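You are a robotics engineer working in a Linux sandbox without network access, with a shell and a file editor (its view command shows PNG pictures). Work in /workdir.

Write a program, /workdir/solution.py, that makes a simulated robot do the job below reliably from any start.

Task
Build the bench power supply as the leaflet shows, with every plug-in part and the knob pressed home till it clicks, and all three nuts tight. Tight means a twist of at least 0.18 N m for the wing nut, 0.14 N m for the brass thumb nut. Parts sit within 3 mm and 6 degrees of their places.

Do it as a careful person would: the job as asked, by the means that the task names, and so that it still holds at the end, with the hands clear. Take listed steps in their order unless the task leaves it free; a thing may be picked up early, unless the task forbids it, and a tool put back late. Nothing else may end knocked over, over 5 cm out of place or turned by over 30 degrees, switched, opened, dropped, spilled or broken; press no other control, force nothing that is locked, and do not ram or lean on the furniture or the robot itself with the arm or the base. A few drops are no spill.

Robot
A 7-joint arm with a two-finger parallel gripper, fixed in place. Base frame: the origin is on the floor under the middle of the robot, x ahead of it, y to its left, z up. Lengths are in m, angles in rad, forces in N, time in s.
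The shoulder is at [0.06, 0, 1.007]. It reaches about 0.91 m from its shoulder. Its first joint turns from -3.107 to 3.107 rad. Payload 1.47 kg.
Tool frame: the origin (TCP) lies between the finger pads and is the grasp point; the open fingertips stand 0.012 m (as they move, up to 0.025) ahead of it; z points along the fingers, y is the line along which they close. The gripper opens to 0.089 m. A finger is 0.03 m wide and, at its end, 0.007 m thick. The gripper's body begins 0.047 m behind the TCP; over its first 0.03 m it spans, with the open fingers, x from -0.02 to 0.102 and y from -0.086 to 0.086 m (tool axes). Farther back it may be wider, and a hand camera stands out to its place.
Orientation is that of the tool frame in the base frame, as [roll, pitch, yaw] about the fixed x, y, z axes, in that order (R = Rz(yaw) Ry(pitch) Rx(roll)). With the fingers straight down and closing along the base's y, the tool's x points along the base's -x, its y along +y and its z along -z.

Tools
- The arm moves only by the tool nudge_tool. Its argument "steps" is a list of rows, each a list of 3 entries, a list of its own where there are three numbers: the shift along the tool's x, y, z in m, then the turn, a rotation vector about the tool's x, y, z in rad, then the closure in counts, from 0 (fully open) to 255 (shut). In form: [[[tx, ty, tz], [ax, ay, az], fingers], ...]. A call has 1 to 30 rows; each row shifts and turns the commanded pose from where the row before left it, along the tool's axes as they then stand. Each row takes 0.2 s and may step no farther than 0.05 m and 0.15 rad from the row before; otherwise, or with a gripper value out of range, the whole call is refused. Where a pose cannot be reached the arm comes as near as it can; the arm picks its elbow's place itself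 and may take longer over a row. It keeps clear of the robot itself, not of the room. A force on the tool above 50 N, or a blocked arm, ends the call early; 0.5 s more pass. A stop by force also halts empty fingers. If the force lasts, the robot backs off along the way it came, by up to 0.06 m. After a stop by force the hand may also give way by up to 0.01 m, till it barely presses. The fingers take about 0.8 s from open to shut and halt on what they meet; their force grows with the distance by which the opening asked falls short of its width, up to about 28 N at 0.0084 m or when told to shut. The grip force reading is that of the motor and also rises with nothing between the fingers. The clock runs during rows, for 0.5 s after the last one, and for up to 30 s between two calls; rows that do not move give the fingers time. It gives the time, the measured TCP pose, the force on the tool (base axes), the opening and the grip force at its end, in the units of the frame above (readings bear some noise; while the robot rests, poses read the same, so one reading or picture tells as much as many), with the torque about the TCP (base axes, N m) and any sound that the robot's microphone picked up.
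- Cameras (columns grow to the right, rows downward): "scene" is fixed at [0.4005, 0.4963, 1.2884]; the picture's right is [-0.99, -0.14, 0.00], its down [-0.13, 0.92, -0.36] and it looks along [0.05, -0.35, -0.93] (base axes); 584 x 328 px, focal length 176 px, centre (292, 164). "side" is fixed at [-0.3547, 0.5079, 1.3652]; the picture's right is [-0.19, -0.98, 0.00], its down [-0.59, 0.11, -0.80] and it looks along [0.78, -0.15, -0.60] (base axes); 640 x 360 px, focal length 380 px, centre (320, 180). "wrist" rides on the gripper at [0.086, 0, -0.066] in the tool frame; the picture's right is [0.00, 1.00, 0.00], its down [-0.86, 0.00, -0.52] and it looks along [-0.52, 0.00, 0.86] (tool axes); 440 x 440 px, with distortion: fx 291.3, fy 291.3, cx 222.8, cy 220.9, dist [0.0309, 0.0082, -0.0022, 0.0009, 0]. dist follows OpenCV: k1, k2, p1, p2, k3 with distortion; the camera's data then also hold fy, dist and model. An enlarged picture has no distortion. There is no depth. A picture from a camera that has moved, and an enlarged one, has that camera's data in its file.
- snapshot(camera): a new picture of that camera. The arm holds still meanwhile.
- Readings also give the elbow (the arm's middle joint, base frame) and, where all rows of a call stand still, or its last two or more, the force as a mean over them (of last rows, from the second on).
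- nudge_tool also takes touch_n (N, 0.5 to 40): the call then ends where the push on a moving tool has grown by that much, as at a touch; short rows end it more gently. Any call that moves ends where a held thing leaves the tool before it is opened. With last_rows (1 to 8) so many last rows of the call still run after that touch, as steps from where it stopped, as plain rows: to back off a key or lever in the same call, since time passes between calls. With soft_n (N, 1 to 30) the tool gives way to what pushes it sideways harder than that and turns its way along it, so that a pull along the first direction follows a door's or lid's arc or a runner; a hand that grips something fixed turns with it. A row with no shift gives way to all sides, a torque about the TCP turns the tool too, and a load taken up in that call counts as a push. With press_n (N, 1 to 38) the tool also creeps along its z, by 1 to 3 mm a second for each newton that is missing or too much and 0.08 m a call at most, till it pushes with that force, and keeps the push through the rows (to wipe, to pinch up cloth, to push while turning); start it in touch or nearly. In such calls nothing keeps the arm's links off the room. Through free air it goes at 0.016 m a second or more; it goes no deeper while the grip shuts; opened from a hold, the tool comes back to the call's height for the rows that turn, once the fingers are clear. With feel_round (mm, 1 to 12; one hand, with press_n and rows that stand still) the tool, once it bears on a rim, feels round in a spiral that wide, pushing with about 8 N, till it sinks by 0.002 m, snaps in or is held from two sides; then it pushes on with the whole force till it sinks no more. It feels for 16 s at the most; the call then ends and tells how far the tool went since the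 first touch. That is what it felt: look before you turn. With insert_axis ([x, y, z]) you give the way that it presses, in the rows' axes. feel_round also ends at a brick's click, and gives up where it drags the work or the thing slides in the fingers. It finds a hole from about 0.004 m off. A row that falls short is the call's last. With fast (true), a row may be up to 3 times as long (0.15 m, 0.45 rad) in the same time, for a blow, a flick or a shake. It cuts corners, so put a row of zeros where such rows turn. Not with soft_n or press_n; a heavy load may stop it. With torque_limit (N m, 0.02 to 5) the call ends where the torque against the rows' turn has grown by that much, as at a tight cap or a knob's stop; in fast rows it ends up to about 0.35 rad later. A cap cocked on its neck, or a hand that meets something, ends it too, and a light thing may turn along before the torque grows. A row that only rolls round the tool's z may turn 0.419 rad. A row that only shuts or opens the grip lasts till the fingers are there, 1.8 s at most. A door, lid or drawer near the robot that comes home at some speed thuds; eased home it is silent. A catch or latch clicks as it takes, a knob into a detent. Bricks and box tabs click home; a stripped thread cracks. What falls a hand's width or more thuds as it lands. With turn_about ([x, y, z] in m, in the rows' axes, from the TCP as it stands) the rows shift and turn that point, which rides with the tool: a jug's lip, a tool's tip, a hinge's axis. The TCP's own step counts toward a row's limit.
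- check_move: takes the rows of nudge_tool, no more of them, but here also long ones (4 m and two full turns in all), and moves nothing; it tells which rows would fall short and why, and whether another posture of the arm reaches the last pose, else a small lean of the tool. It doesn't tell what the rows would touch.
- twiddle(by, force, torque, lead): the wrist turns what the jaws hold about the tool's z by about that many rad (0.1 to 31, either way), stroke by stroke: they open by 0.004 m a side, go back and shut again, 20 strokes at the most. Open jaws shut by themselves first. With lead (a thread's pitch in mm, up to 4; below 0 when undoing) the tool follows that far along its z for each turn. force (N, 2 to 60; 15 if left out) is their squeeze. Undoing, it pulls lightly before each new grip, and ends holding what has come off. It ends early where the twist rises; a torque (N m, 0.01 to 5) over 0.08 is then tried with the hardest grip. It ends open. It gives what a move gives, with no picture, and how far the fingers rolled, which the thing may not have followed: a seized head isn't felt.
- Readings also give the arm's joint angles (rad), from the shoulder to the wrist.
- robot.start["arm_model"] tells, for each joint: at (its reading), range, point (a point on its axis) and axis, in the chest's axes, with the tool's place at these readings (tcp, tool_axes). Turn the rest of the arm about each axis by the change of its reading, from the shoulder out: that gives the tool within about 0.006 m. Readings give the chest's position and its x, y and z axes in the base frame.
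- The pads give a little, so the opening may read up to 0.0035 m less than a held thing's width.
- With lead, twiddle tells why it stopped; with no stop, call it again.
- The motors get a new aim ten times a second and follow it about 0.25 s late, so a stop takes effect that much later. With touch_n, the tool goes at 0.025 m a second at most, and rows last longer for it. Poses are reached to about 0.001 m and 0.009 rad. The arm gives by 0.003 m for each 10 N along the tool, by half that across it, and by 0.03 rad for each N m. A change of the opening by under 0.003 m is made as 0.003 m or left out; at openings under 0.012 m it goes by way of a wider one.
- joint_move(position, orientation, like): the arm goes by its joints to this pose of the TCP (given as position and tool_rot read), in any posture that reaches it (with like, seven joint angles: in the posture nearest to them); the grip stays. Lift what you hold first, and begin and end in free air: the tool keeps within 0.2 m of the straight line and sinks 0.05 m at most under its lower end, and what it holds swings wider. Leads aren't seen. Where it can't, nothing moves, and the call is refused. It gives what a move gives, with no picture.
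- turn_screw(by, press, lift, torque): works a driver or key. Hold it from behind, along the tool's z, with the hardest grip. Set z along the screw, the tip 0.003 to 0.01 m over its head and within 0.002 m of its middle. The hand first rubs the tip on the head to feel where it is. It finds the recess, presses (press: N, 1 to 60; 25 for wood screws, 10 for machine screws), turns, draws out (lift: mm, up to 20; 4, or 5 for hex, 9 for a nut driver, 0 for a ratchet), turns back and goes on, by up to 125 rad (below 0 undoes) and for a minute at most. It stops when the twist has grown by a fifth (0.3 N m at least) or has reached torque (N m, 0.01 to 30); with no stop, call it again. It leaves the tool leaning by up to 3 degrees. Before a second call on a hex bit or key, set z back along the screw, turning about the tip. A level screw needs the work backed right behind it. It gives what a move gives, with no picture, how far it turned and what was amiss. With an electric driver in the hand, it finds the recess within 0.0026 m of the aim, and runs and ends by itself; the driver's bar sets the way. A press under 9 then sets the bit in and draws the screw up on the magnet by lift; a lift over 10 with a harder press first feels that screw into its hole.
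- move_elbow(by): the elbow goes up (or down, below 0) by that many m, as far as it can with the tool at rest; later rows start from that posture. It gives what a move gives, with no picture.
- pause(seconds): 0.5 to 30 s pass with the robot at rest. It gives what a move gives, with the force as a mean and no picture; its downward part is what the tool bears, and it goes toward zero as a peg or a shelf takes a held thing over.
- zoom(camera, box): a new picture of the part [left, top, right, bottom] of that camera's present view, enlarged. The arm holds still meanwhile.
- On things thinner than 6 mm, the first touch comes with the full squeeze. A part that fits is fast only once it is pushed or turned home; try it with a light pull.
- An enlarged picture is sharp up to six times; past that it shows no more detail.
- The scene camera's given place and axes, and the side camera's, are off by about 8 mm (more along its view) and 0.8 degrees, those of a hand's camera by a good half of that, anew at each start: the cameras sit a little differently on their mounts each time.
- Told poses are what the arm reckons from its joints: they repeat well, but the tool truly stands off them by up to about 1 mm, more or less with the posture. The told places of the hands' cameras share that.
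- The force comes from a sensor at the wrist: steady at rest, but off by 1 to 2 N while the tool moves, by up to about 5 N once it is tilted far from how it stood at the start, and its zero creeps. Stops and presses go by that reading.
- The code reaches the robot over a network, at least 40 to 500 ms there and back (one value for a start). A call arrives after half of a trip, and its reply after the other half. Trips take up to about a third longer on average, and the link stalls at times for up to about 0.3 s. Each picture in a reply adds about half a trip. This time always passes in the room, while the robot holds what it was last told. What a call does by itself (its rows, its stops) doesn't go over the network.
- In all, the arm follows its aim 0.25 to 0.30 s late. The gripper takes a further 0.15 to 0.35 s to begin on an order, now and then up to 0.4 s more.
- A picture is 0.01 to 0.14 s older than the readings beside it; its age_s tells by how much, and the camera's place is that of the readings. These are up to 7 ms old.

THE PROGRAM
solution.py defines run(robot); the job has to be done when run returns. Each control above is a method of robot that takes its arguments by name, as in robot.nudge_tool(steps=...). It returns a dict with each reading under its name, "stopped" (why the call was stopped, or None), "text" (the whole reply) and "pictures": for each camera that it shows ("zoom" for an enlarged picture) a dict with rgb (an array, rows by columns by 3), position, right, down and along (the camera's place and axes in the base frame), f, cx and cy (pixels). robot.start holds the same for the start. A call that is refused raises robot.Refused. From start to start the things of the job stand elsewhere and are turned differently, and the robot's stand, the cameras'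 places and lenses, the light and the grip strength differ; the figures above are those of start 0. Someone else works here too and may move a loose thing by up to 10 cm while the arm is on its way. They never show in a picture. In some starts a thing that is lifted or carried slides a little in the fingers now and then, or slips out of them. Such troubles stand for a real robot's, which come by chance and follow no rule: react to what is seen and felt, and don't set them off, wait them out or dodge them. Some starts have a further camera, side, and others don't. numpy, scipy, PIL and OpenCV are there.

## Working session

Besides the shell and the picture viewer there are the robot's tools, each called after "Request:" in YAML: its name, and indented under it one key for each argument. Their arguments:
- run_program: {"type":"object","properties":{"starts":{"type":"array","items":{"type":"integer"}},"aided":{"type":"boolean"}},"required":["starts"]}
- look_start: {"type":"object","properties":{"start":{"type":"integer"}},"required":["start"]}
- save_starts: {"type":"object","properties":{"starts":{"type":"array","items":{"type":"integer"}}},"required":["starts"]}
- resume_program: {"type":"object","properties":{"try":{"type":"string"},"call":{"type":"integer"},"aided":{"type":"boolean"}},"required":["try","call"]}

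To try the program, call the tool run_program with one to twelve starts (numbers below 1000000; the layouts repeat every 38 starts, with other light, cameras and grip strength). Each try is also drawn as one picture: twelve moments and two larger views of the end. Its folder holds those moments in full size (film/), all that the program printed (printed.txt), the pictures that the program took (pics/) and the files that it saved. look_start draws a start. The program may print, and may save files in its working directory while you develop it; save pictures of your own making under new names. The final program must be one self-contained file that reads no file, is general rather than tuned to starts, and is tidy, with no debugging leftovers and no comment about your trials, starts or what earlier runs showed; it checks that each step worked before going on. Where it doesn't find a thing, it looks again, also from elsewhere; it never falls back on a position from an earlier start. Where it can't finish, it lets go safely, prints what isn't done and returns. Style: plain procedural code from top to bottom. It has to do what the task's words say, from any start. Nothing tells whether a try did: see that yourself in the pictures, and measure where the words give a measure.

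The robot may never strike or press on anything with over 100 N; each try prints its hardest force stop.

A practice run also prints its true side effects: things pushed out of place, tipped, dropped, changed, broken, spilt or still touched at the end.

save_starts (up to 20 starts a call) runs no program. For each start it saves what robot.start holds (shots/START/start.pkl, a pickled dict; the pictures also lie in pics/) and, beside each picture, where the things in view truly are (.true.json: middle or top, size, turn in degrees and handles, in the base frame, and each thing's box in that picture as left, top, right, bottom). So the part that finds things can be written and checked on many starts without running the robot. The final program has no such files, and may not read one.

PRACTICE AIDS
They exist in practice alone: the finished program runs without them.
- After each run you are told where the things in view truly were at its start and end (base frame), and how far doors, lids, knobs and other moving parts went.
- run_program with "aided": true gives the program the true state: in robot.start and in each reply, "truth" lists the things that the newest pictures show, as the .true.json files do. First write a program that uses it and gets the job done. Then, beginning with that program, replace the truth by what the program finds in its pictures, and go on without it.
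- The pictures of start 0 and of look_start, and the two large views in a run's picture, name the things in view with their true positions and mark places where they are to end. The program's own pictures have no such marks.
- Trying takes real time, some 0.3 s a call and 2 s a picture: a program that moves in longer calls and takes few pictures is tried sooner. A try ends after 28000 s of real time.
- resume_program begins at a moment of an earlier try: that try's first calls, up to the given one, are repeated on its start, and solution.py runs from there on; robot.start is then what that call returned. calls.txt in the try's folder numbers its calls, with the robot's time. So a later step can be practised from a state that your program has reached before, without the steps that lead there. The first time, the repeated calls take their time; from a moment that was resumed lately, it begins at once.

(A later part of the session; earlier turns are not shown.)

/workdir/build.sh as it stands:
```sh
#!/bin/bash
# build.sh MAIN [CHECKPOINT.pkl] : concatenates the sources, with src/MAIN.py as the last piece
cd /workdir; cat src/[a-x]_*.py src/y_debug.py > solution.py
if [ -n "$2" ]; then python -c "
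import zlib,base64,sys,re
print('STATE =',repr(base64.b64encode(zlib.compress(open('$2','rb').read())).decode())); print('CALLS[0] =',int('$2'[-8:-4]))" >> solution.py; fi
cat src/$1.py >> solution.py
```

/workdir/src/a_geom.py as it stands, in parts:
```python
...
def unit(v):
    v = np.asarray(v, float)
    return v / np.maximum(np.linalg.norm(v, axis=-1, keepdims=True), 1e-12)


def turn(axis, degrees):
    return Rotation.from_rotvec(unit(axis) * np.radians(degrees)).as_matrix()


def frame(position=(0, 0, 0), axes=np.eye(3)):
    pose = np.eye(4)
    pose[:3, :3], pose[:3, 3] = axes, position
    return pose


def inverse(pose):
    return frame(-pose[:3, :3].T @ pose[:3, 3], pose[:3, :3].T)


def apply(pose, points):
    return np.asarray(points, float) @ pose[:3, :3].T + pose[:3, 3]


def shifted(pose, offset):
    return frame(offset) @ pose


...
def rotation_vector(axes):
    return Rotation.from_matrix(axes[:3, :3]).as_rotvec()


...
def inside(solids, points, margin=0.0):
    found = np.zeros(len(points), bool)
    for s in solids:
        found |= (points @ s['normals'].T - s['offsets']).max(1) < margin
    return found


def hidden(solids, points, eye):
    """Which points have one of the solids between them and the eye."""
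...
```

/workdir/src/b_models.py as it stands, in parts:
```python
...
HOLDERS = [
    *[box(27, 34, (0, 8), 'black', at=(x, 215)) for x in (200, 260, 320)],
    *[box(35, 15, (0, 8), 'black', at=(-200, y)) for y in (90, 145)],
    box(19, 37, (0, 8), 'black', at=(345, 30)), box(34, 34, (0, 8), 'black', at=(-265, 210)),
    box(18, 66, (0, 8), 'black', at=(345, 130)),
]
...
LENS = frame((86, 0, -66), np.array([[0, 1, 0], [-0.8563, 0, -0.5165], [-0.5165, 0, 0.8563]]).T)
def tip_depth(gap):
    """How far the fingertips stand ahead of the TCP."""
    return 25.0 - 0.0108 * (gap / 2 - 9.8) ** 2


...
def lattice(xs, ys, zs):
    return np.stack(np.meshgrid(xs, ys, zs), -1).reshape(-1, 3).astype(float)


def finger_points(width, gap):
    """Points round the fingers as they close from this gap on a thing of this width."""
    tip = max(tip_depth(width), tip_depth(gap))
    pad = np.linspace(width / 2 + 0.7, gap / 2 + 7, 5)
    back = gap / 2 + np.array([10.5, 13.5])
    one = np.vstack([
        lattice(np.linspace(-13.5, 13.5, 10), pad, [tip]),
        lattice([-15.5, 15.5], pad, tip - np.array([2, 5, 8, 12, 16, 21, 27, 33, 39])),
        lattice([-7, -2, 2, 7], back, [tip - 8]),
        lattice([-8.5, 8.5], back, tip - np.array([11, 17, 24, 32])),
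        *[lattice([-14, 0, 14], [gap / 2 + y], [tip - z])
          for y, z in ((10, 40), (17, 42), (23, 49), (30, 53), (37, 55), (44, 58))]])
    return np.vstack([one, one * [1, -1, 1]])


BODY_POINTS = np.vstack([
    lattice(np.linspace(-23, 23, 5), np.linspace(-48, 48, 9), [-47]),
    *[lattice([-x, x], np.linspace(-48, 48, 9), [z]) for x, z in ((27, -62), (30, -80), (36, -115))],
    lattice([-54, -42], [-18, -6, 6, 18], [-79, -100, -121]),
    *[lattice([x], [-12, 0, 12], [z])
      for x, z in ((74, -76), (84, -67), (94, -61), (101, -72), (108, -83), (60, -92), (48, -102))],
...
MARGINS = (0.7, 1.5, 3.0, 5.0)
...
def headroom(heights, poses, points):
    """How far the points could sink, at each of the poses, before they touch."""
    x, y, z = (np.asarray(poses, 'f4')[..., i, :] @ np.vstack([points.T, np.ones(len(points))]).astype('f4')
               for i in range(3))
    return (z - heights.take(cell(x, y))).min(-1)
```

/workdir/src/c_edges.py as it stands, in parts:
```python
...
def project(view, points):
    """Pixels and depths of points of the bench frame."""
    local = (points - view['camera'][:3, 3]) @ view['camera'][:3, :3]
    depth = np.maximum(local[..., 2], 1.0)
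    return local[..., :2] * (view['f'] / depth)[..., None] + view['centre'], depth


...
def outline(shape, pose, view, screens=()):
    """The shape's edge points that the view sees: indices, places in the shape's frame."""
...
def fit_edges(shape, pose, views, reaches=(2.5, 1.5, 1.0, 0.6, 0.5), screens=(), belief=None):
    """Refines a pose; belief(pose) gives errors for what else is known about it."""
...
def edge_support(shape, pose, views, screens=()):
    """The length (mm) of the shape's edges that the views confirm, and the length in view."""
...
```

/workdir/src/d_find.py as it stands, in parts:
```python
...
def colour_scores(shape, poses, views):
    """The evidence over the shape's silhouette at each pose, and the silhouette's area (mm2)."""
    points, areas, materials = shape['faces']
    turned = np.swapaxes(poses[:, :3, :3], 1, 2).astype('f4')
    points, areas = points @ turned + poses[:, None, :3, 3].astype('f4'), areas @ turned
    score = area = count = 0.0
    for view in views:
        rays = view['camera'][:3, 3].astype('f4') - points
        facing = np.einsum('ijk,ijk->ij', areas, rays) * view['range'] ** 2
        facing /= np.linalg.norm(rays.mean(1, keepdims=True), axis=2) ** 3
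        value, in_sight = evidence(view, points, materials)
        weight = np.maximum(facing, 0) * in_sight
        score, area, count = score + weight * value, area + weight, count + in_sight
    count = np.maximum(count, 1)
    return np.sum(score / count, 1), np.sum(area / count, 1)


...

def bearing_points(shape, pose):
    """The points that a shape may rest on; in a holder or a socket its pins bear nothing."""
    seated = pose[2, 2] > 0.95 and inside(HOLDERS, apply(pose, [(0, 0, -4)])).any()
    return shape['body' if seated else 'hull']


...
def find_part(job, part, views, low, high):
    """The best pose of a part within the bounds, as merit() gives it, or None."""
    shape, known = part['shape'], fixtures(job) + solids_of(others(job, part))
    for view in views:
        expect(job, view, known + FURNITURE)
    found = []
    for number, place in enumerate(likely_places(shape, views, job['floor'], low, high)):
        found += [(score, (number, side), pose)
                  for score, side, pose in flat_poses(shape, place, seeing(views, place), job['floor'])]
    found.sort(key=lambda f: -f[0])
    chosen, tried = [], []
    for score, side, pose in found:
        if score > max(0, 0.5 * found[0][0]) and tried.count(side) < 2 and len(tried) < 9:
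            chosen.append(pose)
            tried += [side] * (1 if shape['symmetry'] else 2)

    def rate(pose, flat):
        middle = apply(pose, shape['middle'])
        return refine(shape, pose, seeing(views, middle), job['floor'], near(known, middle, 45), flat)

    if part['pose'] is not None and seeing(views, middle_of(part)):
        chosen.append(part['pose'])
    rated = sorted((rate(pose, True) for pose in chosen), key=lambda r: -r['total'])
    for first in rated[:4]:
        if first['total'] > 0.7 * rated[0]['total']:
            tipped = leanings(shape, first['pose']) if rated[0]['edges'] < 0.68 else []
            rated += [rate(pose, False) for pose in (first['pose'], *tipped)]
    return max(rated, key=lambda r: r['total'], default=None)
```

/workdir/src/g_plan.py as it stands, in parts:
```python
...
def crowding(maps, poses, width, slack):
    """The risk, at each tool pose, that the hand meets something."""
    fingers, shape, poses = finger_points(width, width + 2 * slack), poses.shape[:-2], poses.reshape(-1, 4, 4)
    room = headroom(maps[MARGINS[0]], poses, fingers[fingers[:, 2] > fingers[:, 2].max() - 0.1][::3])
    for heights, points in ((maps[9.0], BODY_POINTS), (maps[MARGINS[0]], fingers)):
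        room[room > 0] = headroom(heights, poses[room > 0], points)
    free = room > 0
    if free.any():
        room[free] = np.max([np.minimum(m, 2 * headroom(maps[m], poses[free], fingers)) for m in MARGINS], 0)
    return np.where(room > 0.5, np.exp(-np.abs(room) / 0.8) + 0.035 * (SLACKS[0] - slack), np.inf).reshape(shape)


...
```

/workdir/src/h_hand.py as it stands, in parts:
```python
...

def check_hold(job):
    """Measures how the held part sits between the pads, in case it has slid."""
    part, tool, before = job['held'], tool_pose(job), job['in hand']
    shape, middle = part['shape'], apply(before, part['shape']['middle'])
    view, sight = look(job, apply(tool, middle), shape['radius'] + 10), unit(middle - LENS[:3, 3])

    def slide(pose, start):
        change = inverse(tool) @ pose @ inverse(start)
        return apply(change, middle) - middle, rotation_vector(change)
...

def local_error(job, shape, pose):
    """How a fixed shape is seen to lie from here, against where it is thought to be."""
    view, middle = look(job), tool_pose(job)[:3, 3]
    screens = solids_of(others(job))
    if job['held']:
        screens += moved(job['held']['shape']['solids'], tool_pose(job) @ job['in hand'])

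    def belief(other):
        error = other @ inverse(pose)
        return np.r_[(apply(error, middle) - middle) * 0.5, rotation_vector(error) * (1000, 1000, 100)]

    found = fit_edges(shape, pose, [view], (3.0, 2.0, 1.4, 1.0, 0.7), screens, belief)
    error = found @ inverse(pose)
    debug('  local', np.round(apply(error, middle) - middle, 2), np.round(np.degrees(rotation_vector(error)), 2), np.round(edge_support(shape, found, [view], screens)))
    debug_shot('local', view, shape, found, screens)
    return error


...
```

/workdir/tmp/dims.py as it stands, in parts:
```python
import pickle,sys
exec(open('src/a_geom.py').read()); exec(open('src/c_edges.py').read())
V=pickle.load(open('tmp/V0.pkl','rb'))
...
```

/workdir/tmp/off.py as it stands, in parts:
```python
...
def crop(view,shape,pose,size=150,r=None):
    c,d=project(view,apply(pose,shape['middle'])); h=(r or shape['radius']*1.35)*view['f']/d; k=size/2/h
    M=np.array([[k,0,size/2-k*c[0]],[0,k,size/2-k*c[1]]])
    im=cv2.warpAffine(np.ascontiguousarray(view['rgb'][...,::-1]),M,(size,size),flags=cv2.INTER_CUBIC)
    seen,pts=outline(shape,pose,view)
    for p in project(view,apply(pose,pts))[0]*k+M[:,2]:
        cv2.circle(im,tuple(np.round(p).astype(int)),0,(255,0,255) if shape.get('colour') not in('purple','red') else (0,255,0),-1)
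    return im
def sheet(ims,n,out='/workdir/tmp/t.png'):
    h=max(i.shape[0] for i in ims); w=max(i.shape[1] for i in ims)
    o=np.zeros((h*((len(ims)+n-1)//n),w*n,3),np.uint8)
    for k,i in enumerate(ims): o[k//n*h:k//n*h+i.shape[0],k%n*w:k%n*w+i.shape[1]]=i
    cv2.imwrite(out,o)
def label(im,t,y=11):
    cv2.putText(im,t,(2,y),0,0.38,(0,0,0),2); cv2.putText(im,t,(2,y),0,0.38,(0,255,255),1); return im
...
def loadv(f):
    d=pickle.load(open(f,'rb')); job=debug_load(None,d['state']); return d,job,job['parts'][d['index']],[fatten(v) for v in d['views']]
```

```bash
cd /workdir && python - <<'E'
def sub(p, a, b):
    s=open(p).read(); assert s.count(a)==1, (p, a, s.count(a)); open(p,'w').write(s.replace(a,b))
# hand margins
sub('src/b_models.py', "for y, z in ((10, 40), (17, 42), (23, 49), (30, 53), (37, 55), (44, 58))]])", "for y, z in ((10, 39), (17, 41), (23, 47), (30, 51), (37, 53), (44, 55))]])")
sub('src/b_models.py', "np.linspace(-48, 48, 9), [-47]),", "np.linspace(-48, 48, 9), [-47]),")
sub('src/g_plan.py', """    for heights, points in ((maps[9.0], BODY_POINTS), (maps[MARGINS[0]], fingers)):
        room[room > 0] = headroom(heights, poses[room > 0], points)
""", """    room[room > 0] = headroom(maps[9.0], poses[room > 0], BODY_POINTS) - 5
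    room[room > 0] = headroom(maps[MARGINS[0]], poses[room > 0], fingers)
""")
# self occlusion in single-pose colour scores
sub('src/d_find.py', """    points, areas, materials = shape['faces']
    turned = np.swapaxes(poses[:, :3, :3], 1, 2).astype('f4')
    points, areas = points @ turned + poses[:, None, :3, 3].astype('f4'), areas @ turned
""", """    own_points, own_areas, materials = shape['faces']
    turned = np.swapaxes(poses[:, :3, :3], 1, 2).astype('f4')
    points, areas = own_points @ turned + poses[:, None, :3, 3].astype('f4'), own_areas @ turned
""")
sub('src/d_find.py', """        weight = np.maximum(facing, 0) * in_sight
""", """        weight = np.maximum(facing, 0) * in_sight
        if len(poses) == 1:
            eye = apply(inverse(poses[0]), view['camera'][:3, 3])
            weight *= ~hidden(shape['solids'], own_points + 0.1 * unit(own_areas), eye)
""")
sub('src/d_find.py', '''def bearing_points(shape, pose):
    """The points that a shape may rest on; in a holder or a socket its pins bear nothing."""
    seated = pose[2, 2] > 0.95 and inside(HOLDERS, apply(pose, [(0, 0, -4)])).any()
    return shape['body' if seated else 'hull']
''', '''def in_holder(pose):
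    return pose[2, 2] > 0.95 and inside(HOLDERS, apply(pose, [(0, 0, -4)])).any()


def bearing_points(shape, pose):
    """The points that a shape may rest on; in a holder its pins bear nothing."""
    return shape['body' if in_holder(pose) else 'hull']
''')
sub('src/d_find.py', """        if first['total'] > 0.7 * rated[0]['total']:
""", """        if first['total'] > 0.7 * rated[0]['total'] and not (in_holder(first['pose']) and first['edges'] > 0.6):
""")
open('src/c_edges.py','a').write('''

def scan_edges(shape, poses, shifts, view, screens=()):
    """For each pose and each shift of it, how well the shape's outline lies on edges of the picture."""
    across, down = (cv2.Sobel(view['tone'], -1, *order) / 8 for order in ((1, 0), (0, 1)))
    slopes = [np.linalg.norm(across * np.cos(a) + down * np.sin(a), axis=2) for a in np.arange(8) * np.pi / 8]
    ridges = np.array([s / (s + 5) - cv2.GaussianBlur(s / (s + 5), (0, 0), 5) for s in slopes])
    scores = np.zeros((len(poses), len(shifts)))
    for row, pose in zip(scores, poses):
        seen, points = outline(shape, pose, view, [*screens, *view['screens']])
        seen, points = seen[::len(seen) // 160 + 1], points[::len(seen) // 160 + 1]
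        ahead = np.subtract(*(project(view, apply(pose, points + k * shape['edges'][seen, 3:6]))[0] for k in (1, 0)))
        way = np.round(np.arctan2(-ahead[:, 0], ahead[:, 1]) * 8 / np.pi).astype(int) % 8
        length = shape['edges'][seen, 13] * np.linalg.norm(ahead, axis=1)
        pixels = (project(view, apply(pose, points) + shifts[:, None])[0] + 0.5).astype(int)
        x, y = np.moveaxis(np.clip(pixels, 0, np.array(ridges.shape[:0:-1]) - 1), 2, 0)
        row[:] = ridges[way, y, x] @ length / (length.sum() + 1)
    return scores
''')
s=open('src/h_hand.py').read()
a=s.index('def check_hold(job):'); b=s.index('def local_error(')
s=s[:a]+'''def pose_in_hand(shape, before, tool, view):
    """How a held shape is seen to sit between the pads, and the share of its edges that agree."""
    middle = apply(before, shape['middle'])
    sight = unit(middle - LENS[:3, 3])
    slides = lattice(np.arange(-24, 25) * 0.35, np.arange(-3, 4) * 0.35, np.arange(-3, 4) * 2.5)
    slides = slides @ np.array([np.cross((0, 1, 0), sight), (0, 1, 0), sight])
    pitches = np.arange(-30, 31, 2.0)
    turned = [frame(middle, turn((0, 1, 0), pitch)) @ frame(-middle) @ before for pitch in pitches]

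    def change(pose, start):
        moved_by = inverse(tool) @ pose @ inverse(start)
        return apply(moved_by, middle) - middle, rotation_vector(moved_by)

    def oddness(shift, spin):
        return np.linalg.norm(shift @ tool[:3, :3].T * (0.02, 0.02, 0.008), axis=-1) + 0.25 * spin

    def rate(start):
        def between_pads(pose):
            shift, spin = change(pose, start)
            return np.r_[1.5 * shift @ sight, shift[1], spin * (100, 15, 100)]

        pose = fit_edges(shape, tool @ start, [view], (0.8, 0.6, 0.5, 0.4), belief=between_pads)
        confirmed, length = edge_support(shape, pose, [view])
        shift, spin = change(pose, before)
        return confirmed / (length + 1) - oddness(shift, np.linalg.norm(spin)), confirmed / (length + 1), pose

    scores = scan_edges(shape, tool @ turned, slides @ tool[:3, :3].T, view)
    scores = scores / max(scores.max(), 1e-6) - oddness(slides, np.radians(np.abs(pitches))[:, None])
    starts = [before]
    for _ in range(6):
        i, j = np.unravel_index(scores.argmax(), scores.shape)
        starts.append(shifted(turned[i], slides[j]))
        scores[np.ix_(np.abs(pitches - pitches[i]) < 3, np.linalg.norm(slides - slides[j], axis=1) < 1.5)] = -9
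    _, edges, pose = max(map(rate, starts), key=lambda rated: rated[0])
    return inverse(tool) @ pose, edges


'''+s[b:]
open('src/h_hand.py','w').write(s)
E
./build.sh z_survey; cd tmp; cat > t7.py <<'E'
from off import *
ims=[]
for f in sorted(sum([glob.glob('/workdir/runs/%s*/v*_held.pkl'%r) for r in sys.argv[1:]],[])):
    d,job,part,V=loadv(f); sh=part['shape']; T=d['tool']; b=inverse(T)@d['before']; mid=apply(b,sh['middle'])
    t=time.process_time(); q,e=pose_in_hand(sh,b,T,V[0]); c=q@inverse(b); c0=inverse(T)@d['found']['pose']@inverse(b)
    print(f[14:17],f[-14:-9],part['name'][:8],'old %.2f'%d['found']['edges'],apply(c0,mid)-mid,'%.1f'%np.degrees(rotation_vector(c0))[1],'new %.2f'%e,apply(c,mid)-mid,np.degrees(rotation_vector(c)),'%.1fs'%(time.process_time()-t))
    ims.append(label(crop(V[0],sh,T@q,200),f[-14:-9]))
sheet(ims,8)
E
python t7.py 021 011 018
```

```text
011 v0074 rubber p old 0.80 [0.11 0.11 0.06] 0.1 new 0.85 [0.09 0.28 0.13] [-0.05  0.17  0.  ] 0.9s
011 v0097 transfor old 0.92 [-0.06  0.21 -0.76] 0.3 new 0.92 [-0.14  0.25 -0.7 ] [ 0.07  0.25 -0.  ] 1.0s
011 v0120 clamp di old 0.87 [-0.26  0.24 -0.07] 0.2 new 0.87 [-0.23  0.34 -0.12] [-0.    0.28  0.  ] 0.8s
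021 v0264 capacito old 0.95 [-0.26 -0.59 -0.26] -0.1 new 0.95 [-0.26 -0.59 -0.26] [ 0.   -0.12  0.1 ] 1.0s
021 v0286 capacito old 0.73 [ 0.79 -0.65 -2.04] -4.5 new 0.97 [ 0.78 -0.77  0.47] [0.05 0.08 0.06] 1.0s
021 v0307 capacito old 0.92 [-0.11 -0.7  -0.07] -0.1 new 0.92 [-0.12 -0.7  -0.06] [-0.04 -0.11 -0.01] 1.2s
021 v0323 capacito old 0.77 [-0.28 -0.07 -3.38] -0.5 new 0.77 [ 0.03 -0.06 -3.59] [ 0.   -0.31 -0.  ] 1.4s
021 v0342 capacito old 0.91 [-0.51 -0.48 -0.43] 0.4 new 0.91 [-0.53 -0.96 -0.38] [-0.02  0.51  0.02] 1.3s
021 v0363 capacito old 0.92 [-0.01 -0.76 -0.02] -0.1 new 0.92 [-0.   -0.76 -0.02] [-0.1  -0.05 -0.01] 1.2s
021 v0379 capacito old 0.78 [-0.26  0.05 -3.27] -0.3 new 0.76 [ 0.02  0.06 -3.45] [ 0.07 -0.15 -0.  ] 1.0s
021 v0398 rectifie old 0.92 [-0.63 -0.3  -0.54] -0.4 new 0.92 [-0.65 -0.36 -0.53] [-0.03 -0.49  0.04] 1.0s
021 v0419 rectifie old 0.91 [-0.14  0.33 -0.05] -0.3 new 0.91 [-0.18  0.33  0.03] [ 0.05 -0.18 -0.02] 1.1s
021 v0435 rectifie old 0.85 [-0.78 -0.44 -3.68] 0.6 new 0.88 [-2.16 -0.43 -2.18] [ 0.01 -0.55  0.11] 1.0s
021 v0454 terminal old 0.82 [1.11 0.1  1.06] 0.7 new 0.88 [-0.53  0.24  2.96] [-0.01 -0.59  0.  ] 0.9s
021 v0478 terminal old 0.88 [-0.21 -0.29 -0.2 ] 0.7 new 0.88 [-0.21 -0.35 -0.2 ] [-0.    0.67  0.  ] 0.7s
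021 v0494 terminal old 0.75 [-0.14  0.22 -0.12] 0.7 new 0.75 [-0.15  0.22 -0.12] [0.02 0.66 0.  ] 0.6s
021 v0513 regulato old 0.74 [-0.07 -0.13 -0.06] 0.3 new 0.75 [0.96 0.85 0.96] [ 0.05 -1.82 -0.03] 0.8s
021 v0531 regulato old 0.73 [-0.3  -0.   -0.31] -0.9 new 0.73 [0.78 1.04 0.74] [ 0.06 -1.77 -0.02] 0.8s
```

```bash
cd /workdir && python - <<'E'
s=open('src/h_hand.py').read()
a=s.index('def pose_in_hand('); b=s.index('def local_error(')
s=s[:a]+'''def pose_in_hand(shape, before, tool, gap, view):
    """How a held shape is seen to sit between the pads, and the share of its edges that agree.
    One view tells little along its line of sight; there it counts that things slide downward."""
    points = apply(before, shape['edges'][:, :3])
    beyond = np.maximum(np.abs(points[:, 0]) - 15, points[:, 2] - tip_depth(gap))
    pivot = points[beyond < max(beyond.min() + 1, 0)].mean(0)
    sight = unit(pivot - LENS[:3, 3])
    slides = lattice(np.arange(-24, 25) * 0.35, np.arange(-3, 4) * 0.35, np.arange(-2, 3) * 3.0)
    slides = slides @ np.array([np.cross((0, 1, 0), sight), (0, 1, 0), sight])
    pitches = np.arange(-30, 31, 2.0)
    turned = [frame(pivot, turn((0, 1, 0), pitch)) @ frame(-pivot) @ before for pitch in pitches]

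    def change(pose):
        moved_by = inverse(tool) @ pose @ inverse(before)
        return apply(moved_by, pivot) - pivot, rotation_vector(moved_by)

    def oddness(shift, spin):
        return np.linalg.norm(shift @ tool[:3, :3].T * (0.02, 0.02, 0.008), axis=-1) + 0.25 * spin

    def between_pads(pose):
        shift, spin = change(pose)
        ahead = shift * (1, 0, 1) @ tool[:3, :3].T
        errors, limits = np.r_[2 * ahead, shift[1], 15 * spin[1]], np.array([8, 8, 2, 8, 2])
        return np.r_[errors / np.hypot(1, errors / limits), 100 * spin[::2]]

    def rate(start):
        pose = fit_edges(shape, tool @ start, [view], (0.8, 0.6, 0.5, 0.4, 0.4), belief=between_pads)
        confirmed, length = edge_support(shape, pose, [view])
        shift, spin = change(pose)
        return confirmed / (length + 1) - oddness(shift, np.linalg.norm(spin)), confirmed / (length + 1), pose

    scores = scan_edges(shape, tool @ turned, slides @ tool[:3, :3].T, view)
    scores = scores / max(scores.max(), 1e-6) - oddness(slides, np.radians(np.abs(pitches))[:, None])
    starts = [before]
    for _ in range(6):
        i, j = np.unravel_index(scores.argmax(), scores.shape)
        starts.append(shifted(turned[i], slides[j]))
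        scores[np.ix_(np.abs(pitches - pitches[i]) < 3, np.linalg.norm(slides - slides[j], axis=1) < 1.5)] = -9
    _, edges, pose = max(map(rate, starts), key=lambda rated: rated[0])
    return inverse(tool) @ pose, edges


'''+s[b:]
open('src/h_hand.py','w').write(s)
E
./build.sh z_survey; cd tmp; sed -i "s/pose_in_hand(sh,b,T,V\[0\])/pose_in_hand(sh,b,T,job['reply']['finger_gap']*1000,V[0])/" t7.py; python t7.py 021 011 018 | cut -c5-
```

```text
v0074 rubber p old 0.80 [0.11 0.11 0.06] 0.1 new 0.82 [0.08 0.22 0.08] [-0.02  0.13  0.  ] 0.5s
v0097 transfor old 0.92 [-0.06  0.21 -0.76] 0.3 new 0.92 [-0.07  0.26 -0.75] [0.06 0.33 0.  ] 0.7s
v0120 clamp di old 0.87 [-0.26  0.24 -0.07] 0.2 new 0.88 [-0.2   0.34 -0.13] [-0.   0.3  0. ] 0.7s
v0264 capacito old 0.95 [-0.26 -0.59 -0.26] -0.1 new 0.95 [-0.25 -0.59 -0.26] [ 0.03 -0.11  0.1 ] 0.8s
v0286 capacito old 0.73 [ 0.79 -0.65 -2.04] -4.5 new 0.97 [ 0.77 -0.75  0.41] [ 0.05 -0.02  0.01] 0.8s
v0307 capacito old 0.92 [-0.11 -0.7  -0.07] -0.1 new 0.92 [-0.12 -0.71 -0.06] [-0.02 -0.11 -0.01] 0.9s
v0323 capacito old 0.77 [-0.28 -0.07 -3.38] -0.5 new 0.77 [-0.05 -0.06 -3.53] [ 0.01 -0.36 -0.  ] 0.8s
v0342 capacito old 0.91 [-0.51 -0.48 -0.43] 0.4 new 0.89 [-0.35 -0.46 -0.46] [ 0.04  0.92 -0.03] 0.7s
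v0363 capacito old 0.92 [-0.01 -0.76 -0.02] -0.1 new 0.92 [-0.01 -0.76 -0.02] [-0.08 -0.05 -0.01] 0.8s
v0379 capacito old 0.78 [-0.26  0.05 -3.27] -0.3 new 0.77 [-0.09  0.06 -3.38] [ 0.07 -0.2  -0.  ] 0.8s
v0398 rectifie old 0.92 [-0.63 -0.3  -0.54] -0.4 new 0.85 [ 0.5  -0.17 -0.27] [-0.11  3.49  0.11] 0.7s
v0419 rectifie old 0.91 [-0.14  0.33 -0.05] -0.3 new 0.91 [-0.18  0.33 -0.02] [ 0.05 -0.4  -0.02] 0.7s
v0435 rectifie old 0.85 [-0.78 -0.44 -3.68] 0.6 new 0.80 [-0.06 -0.42 -4.18] [-0.01 -0.04  0.05] 0.7s
v0454 terminal old 0.82 [1.11 0.1  1.06] 0.7 new 0.70 [ 4.14  0.06 -2.04] [-0.01  1.2   0.01] 0.5s
v0478 terminal old 0.88 [-0.21 -0.29 -0.2 ] 0.7 new 0.83 [-0.12 -0.3  -0.21] [ 0.02  0.38 -0.02] 0.5s
v0494 terminal old 0.75 [-0.14  0.22 -0.12] 0.7 new 0.70 [ 0.09  0.18 -0.12] [ 0.    0.85 -0.  ] 0.5s
v0513 regulato old 0.74 [-0.07 -0.13 -0.06] 0.3 new 0.79 [-0.33  0.79  1.97] [ 0.03 -0.98 -0.01] 0.6s
v0531 regulato old 0.73 [-0.3  -0.   -0.31] -0.9 new 0.71 [-0.81  0.93  1.84] [ 0.03 -2.15  0.  ] 0.6s
```

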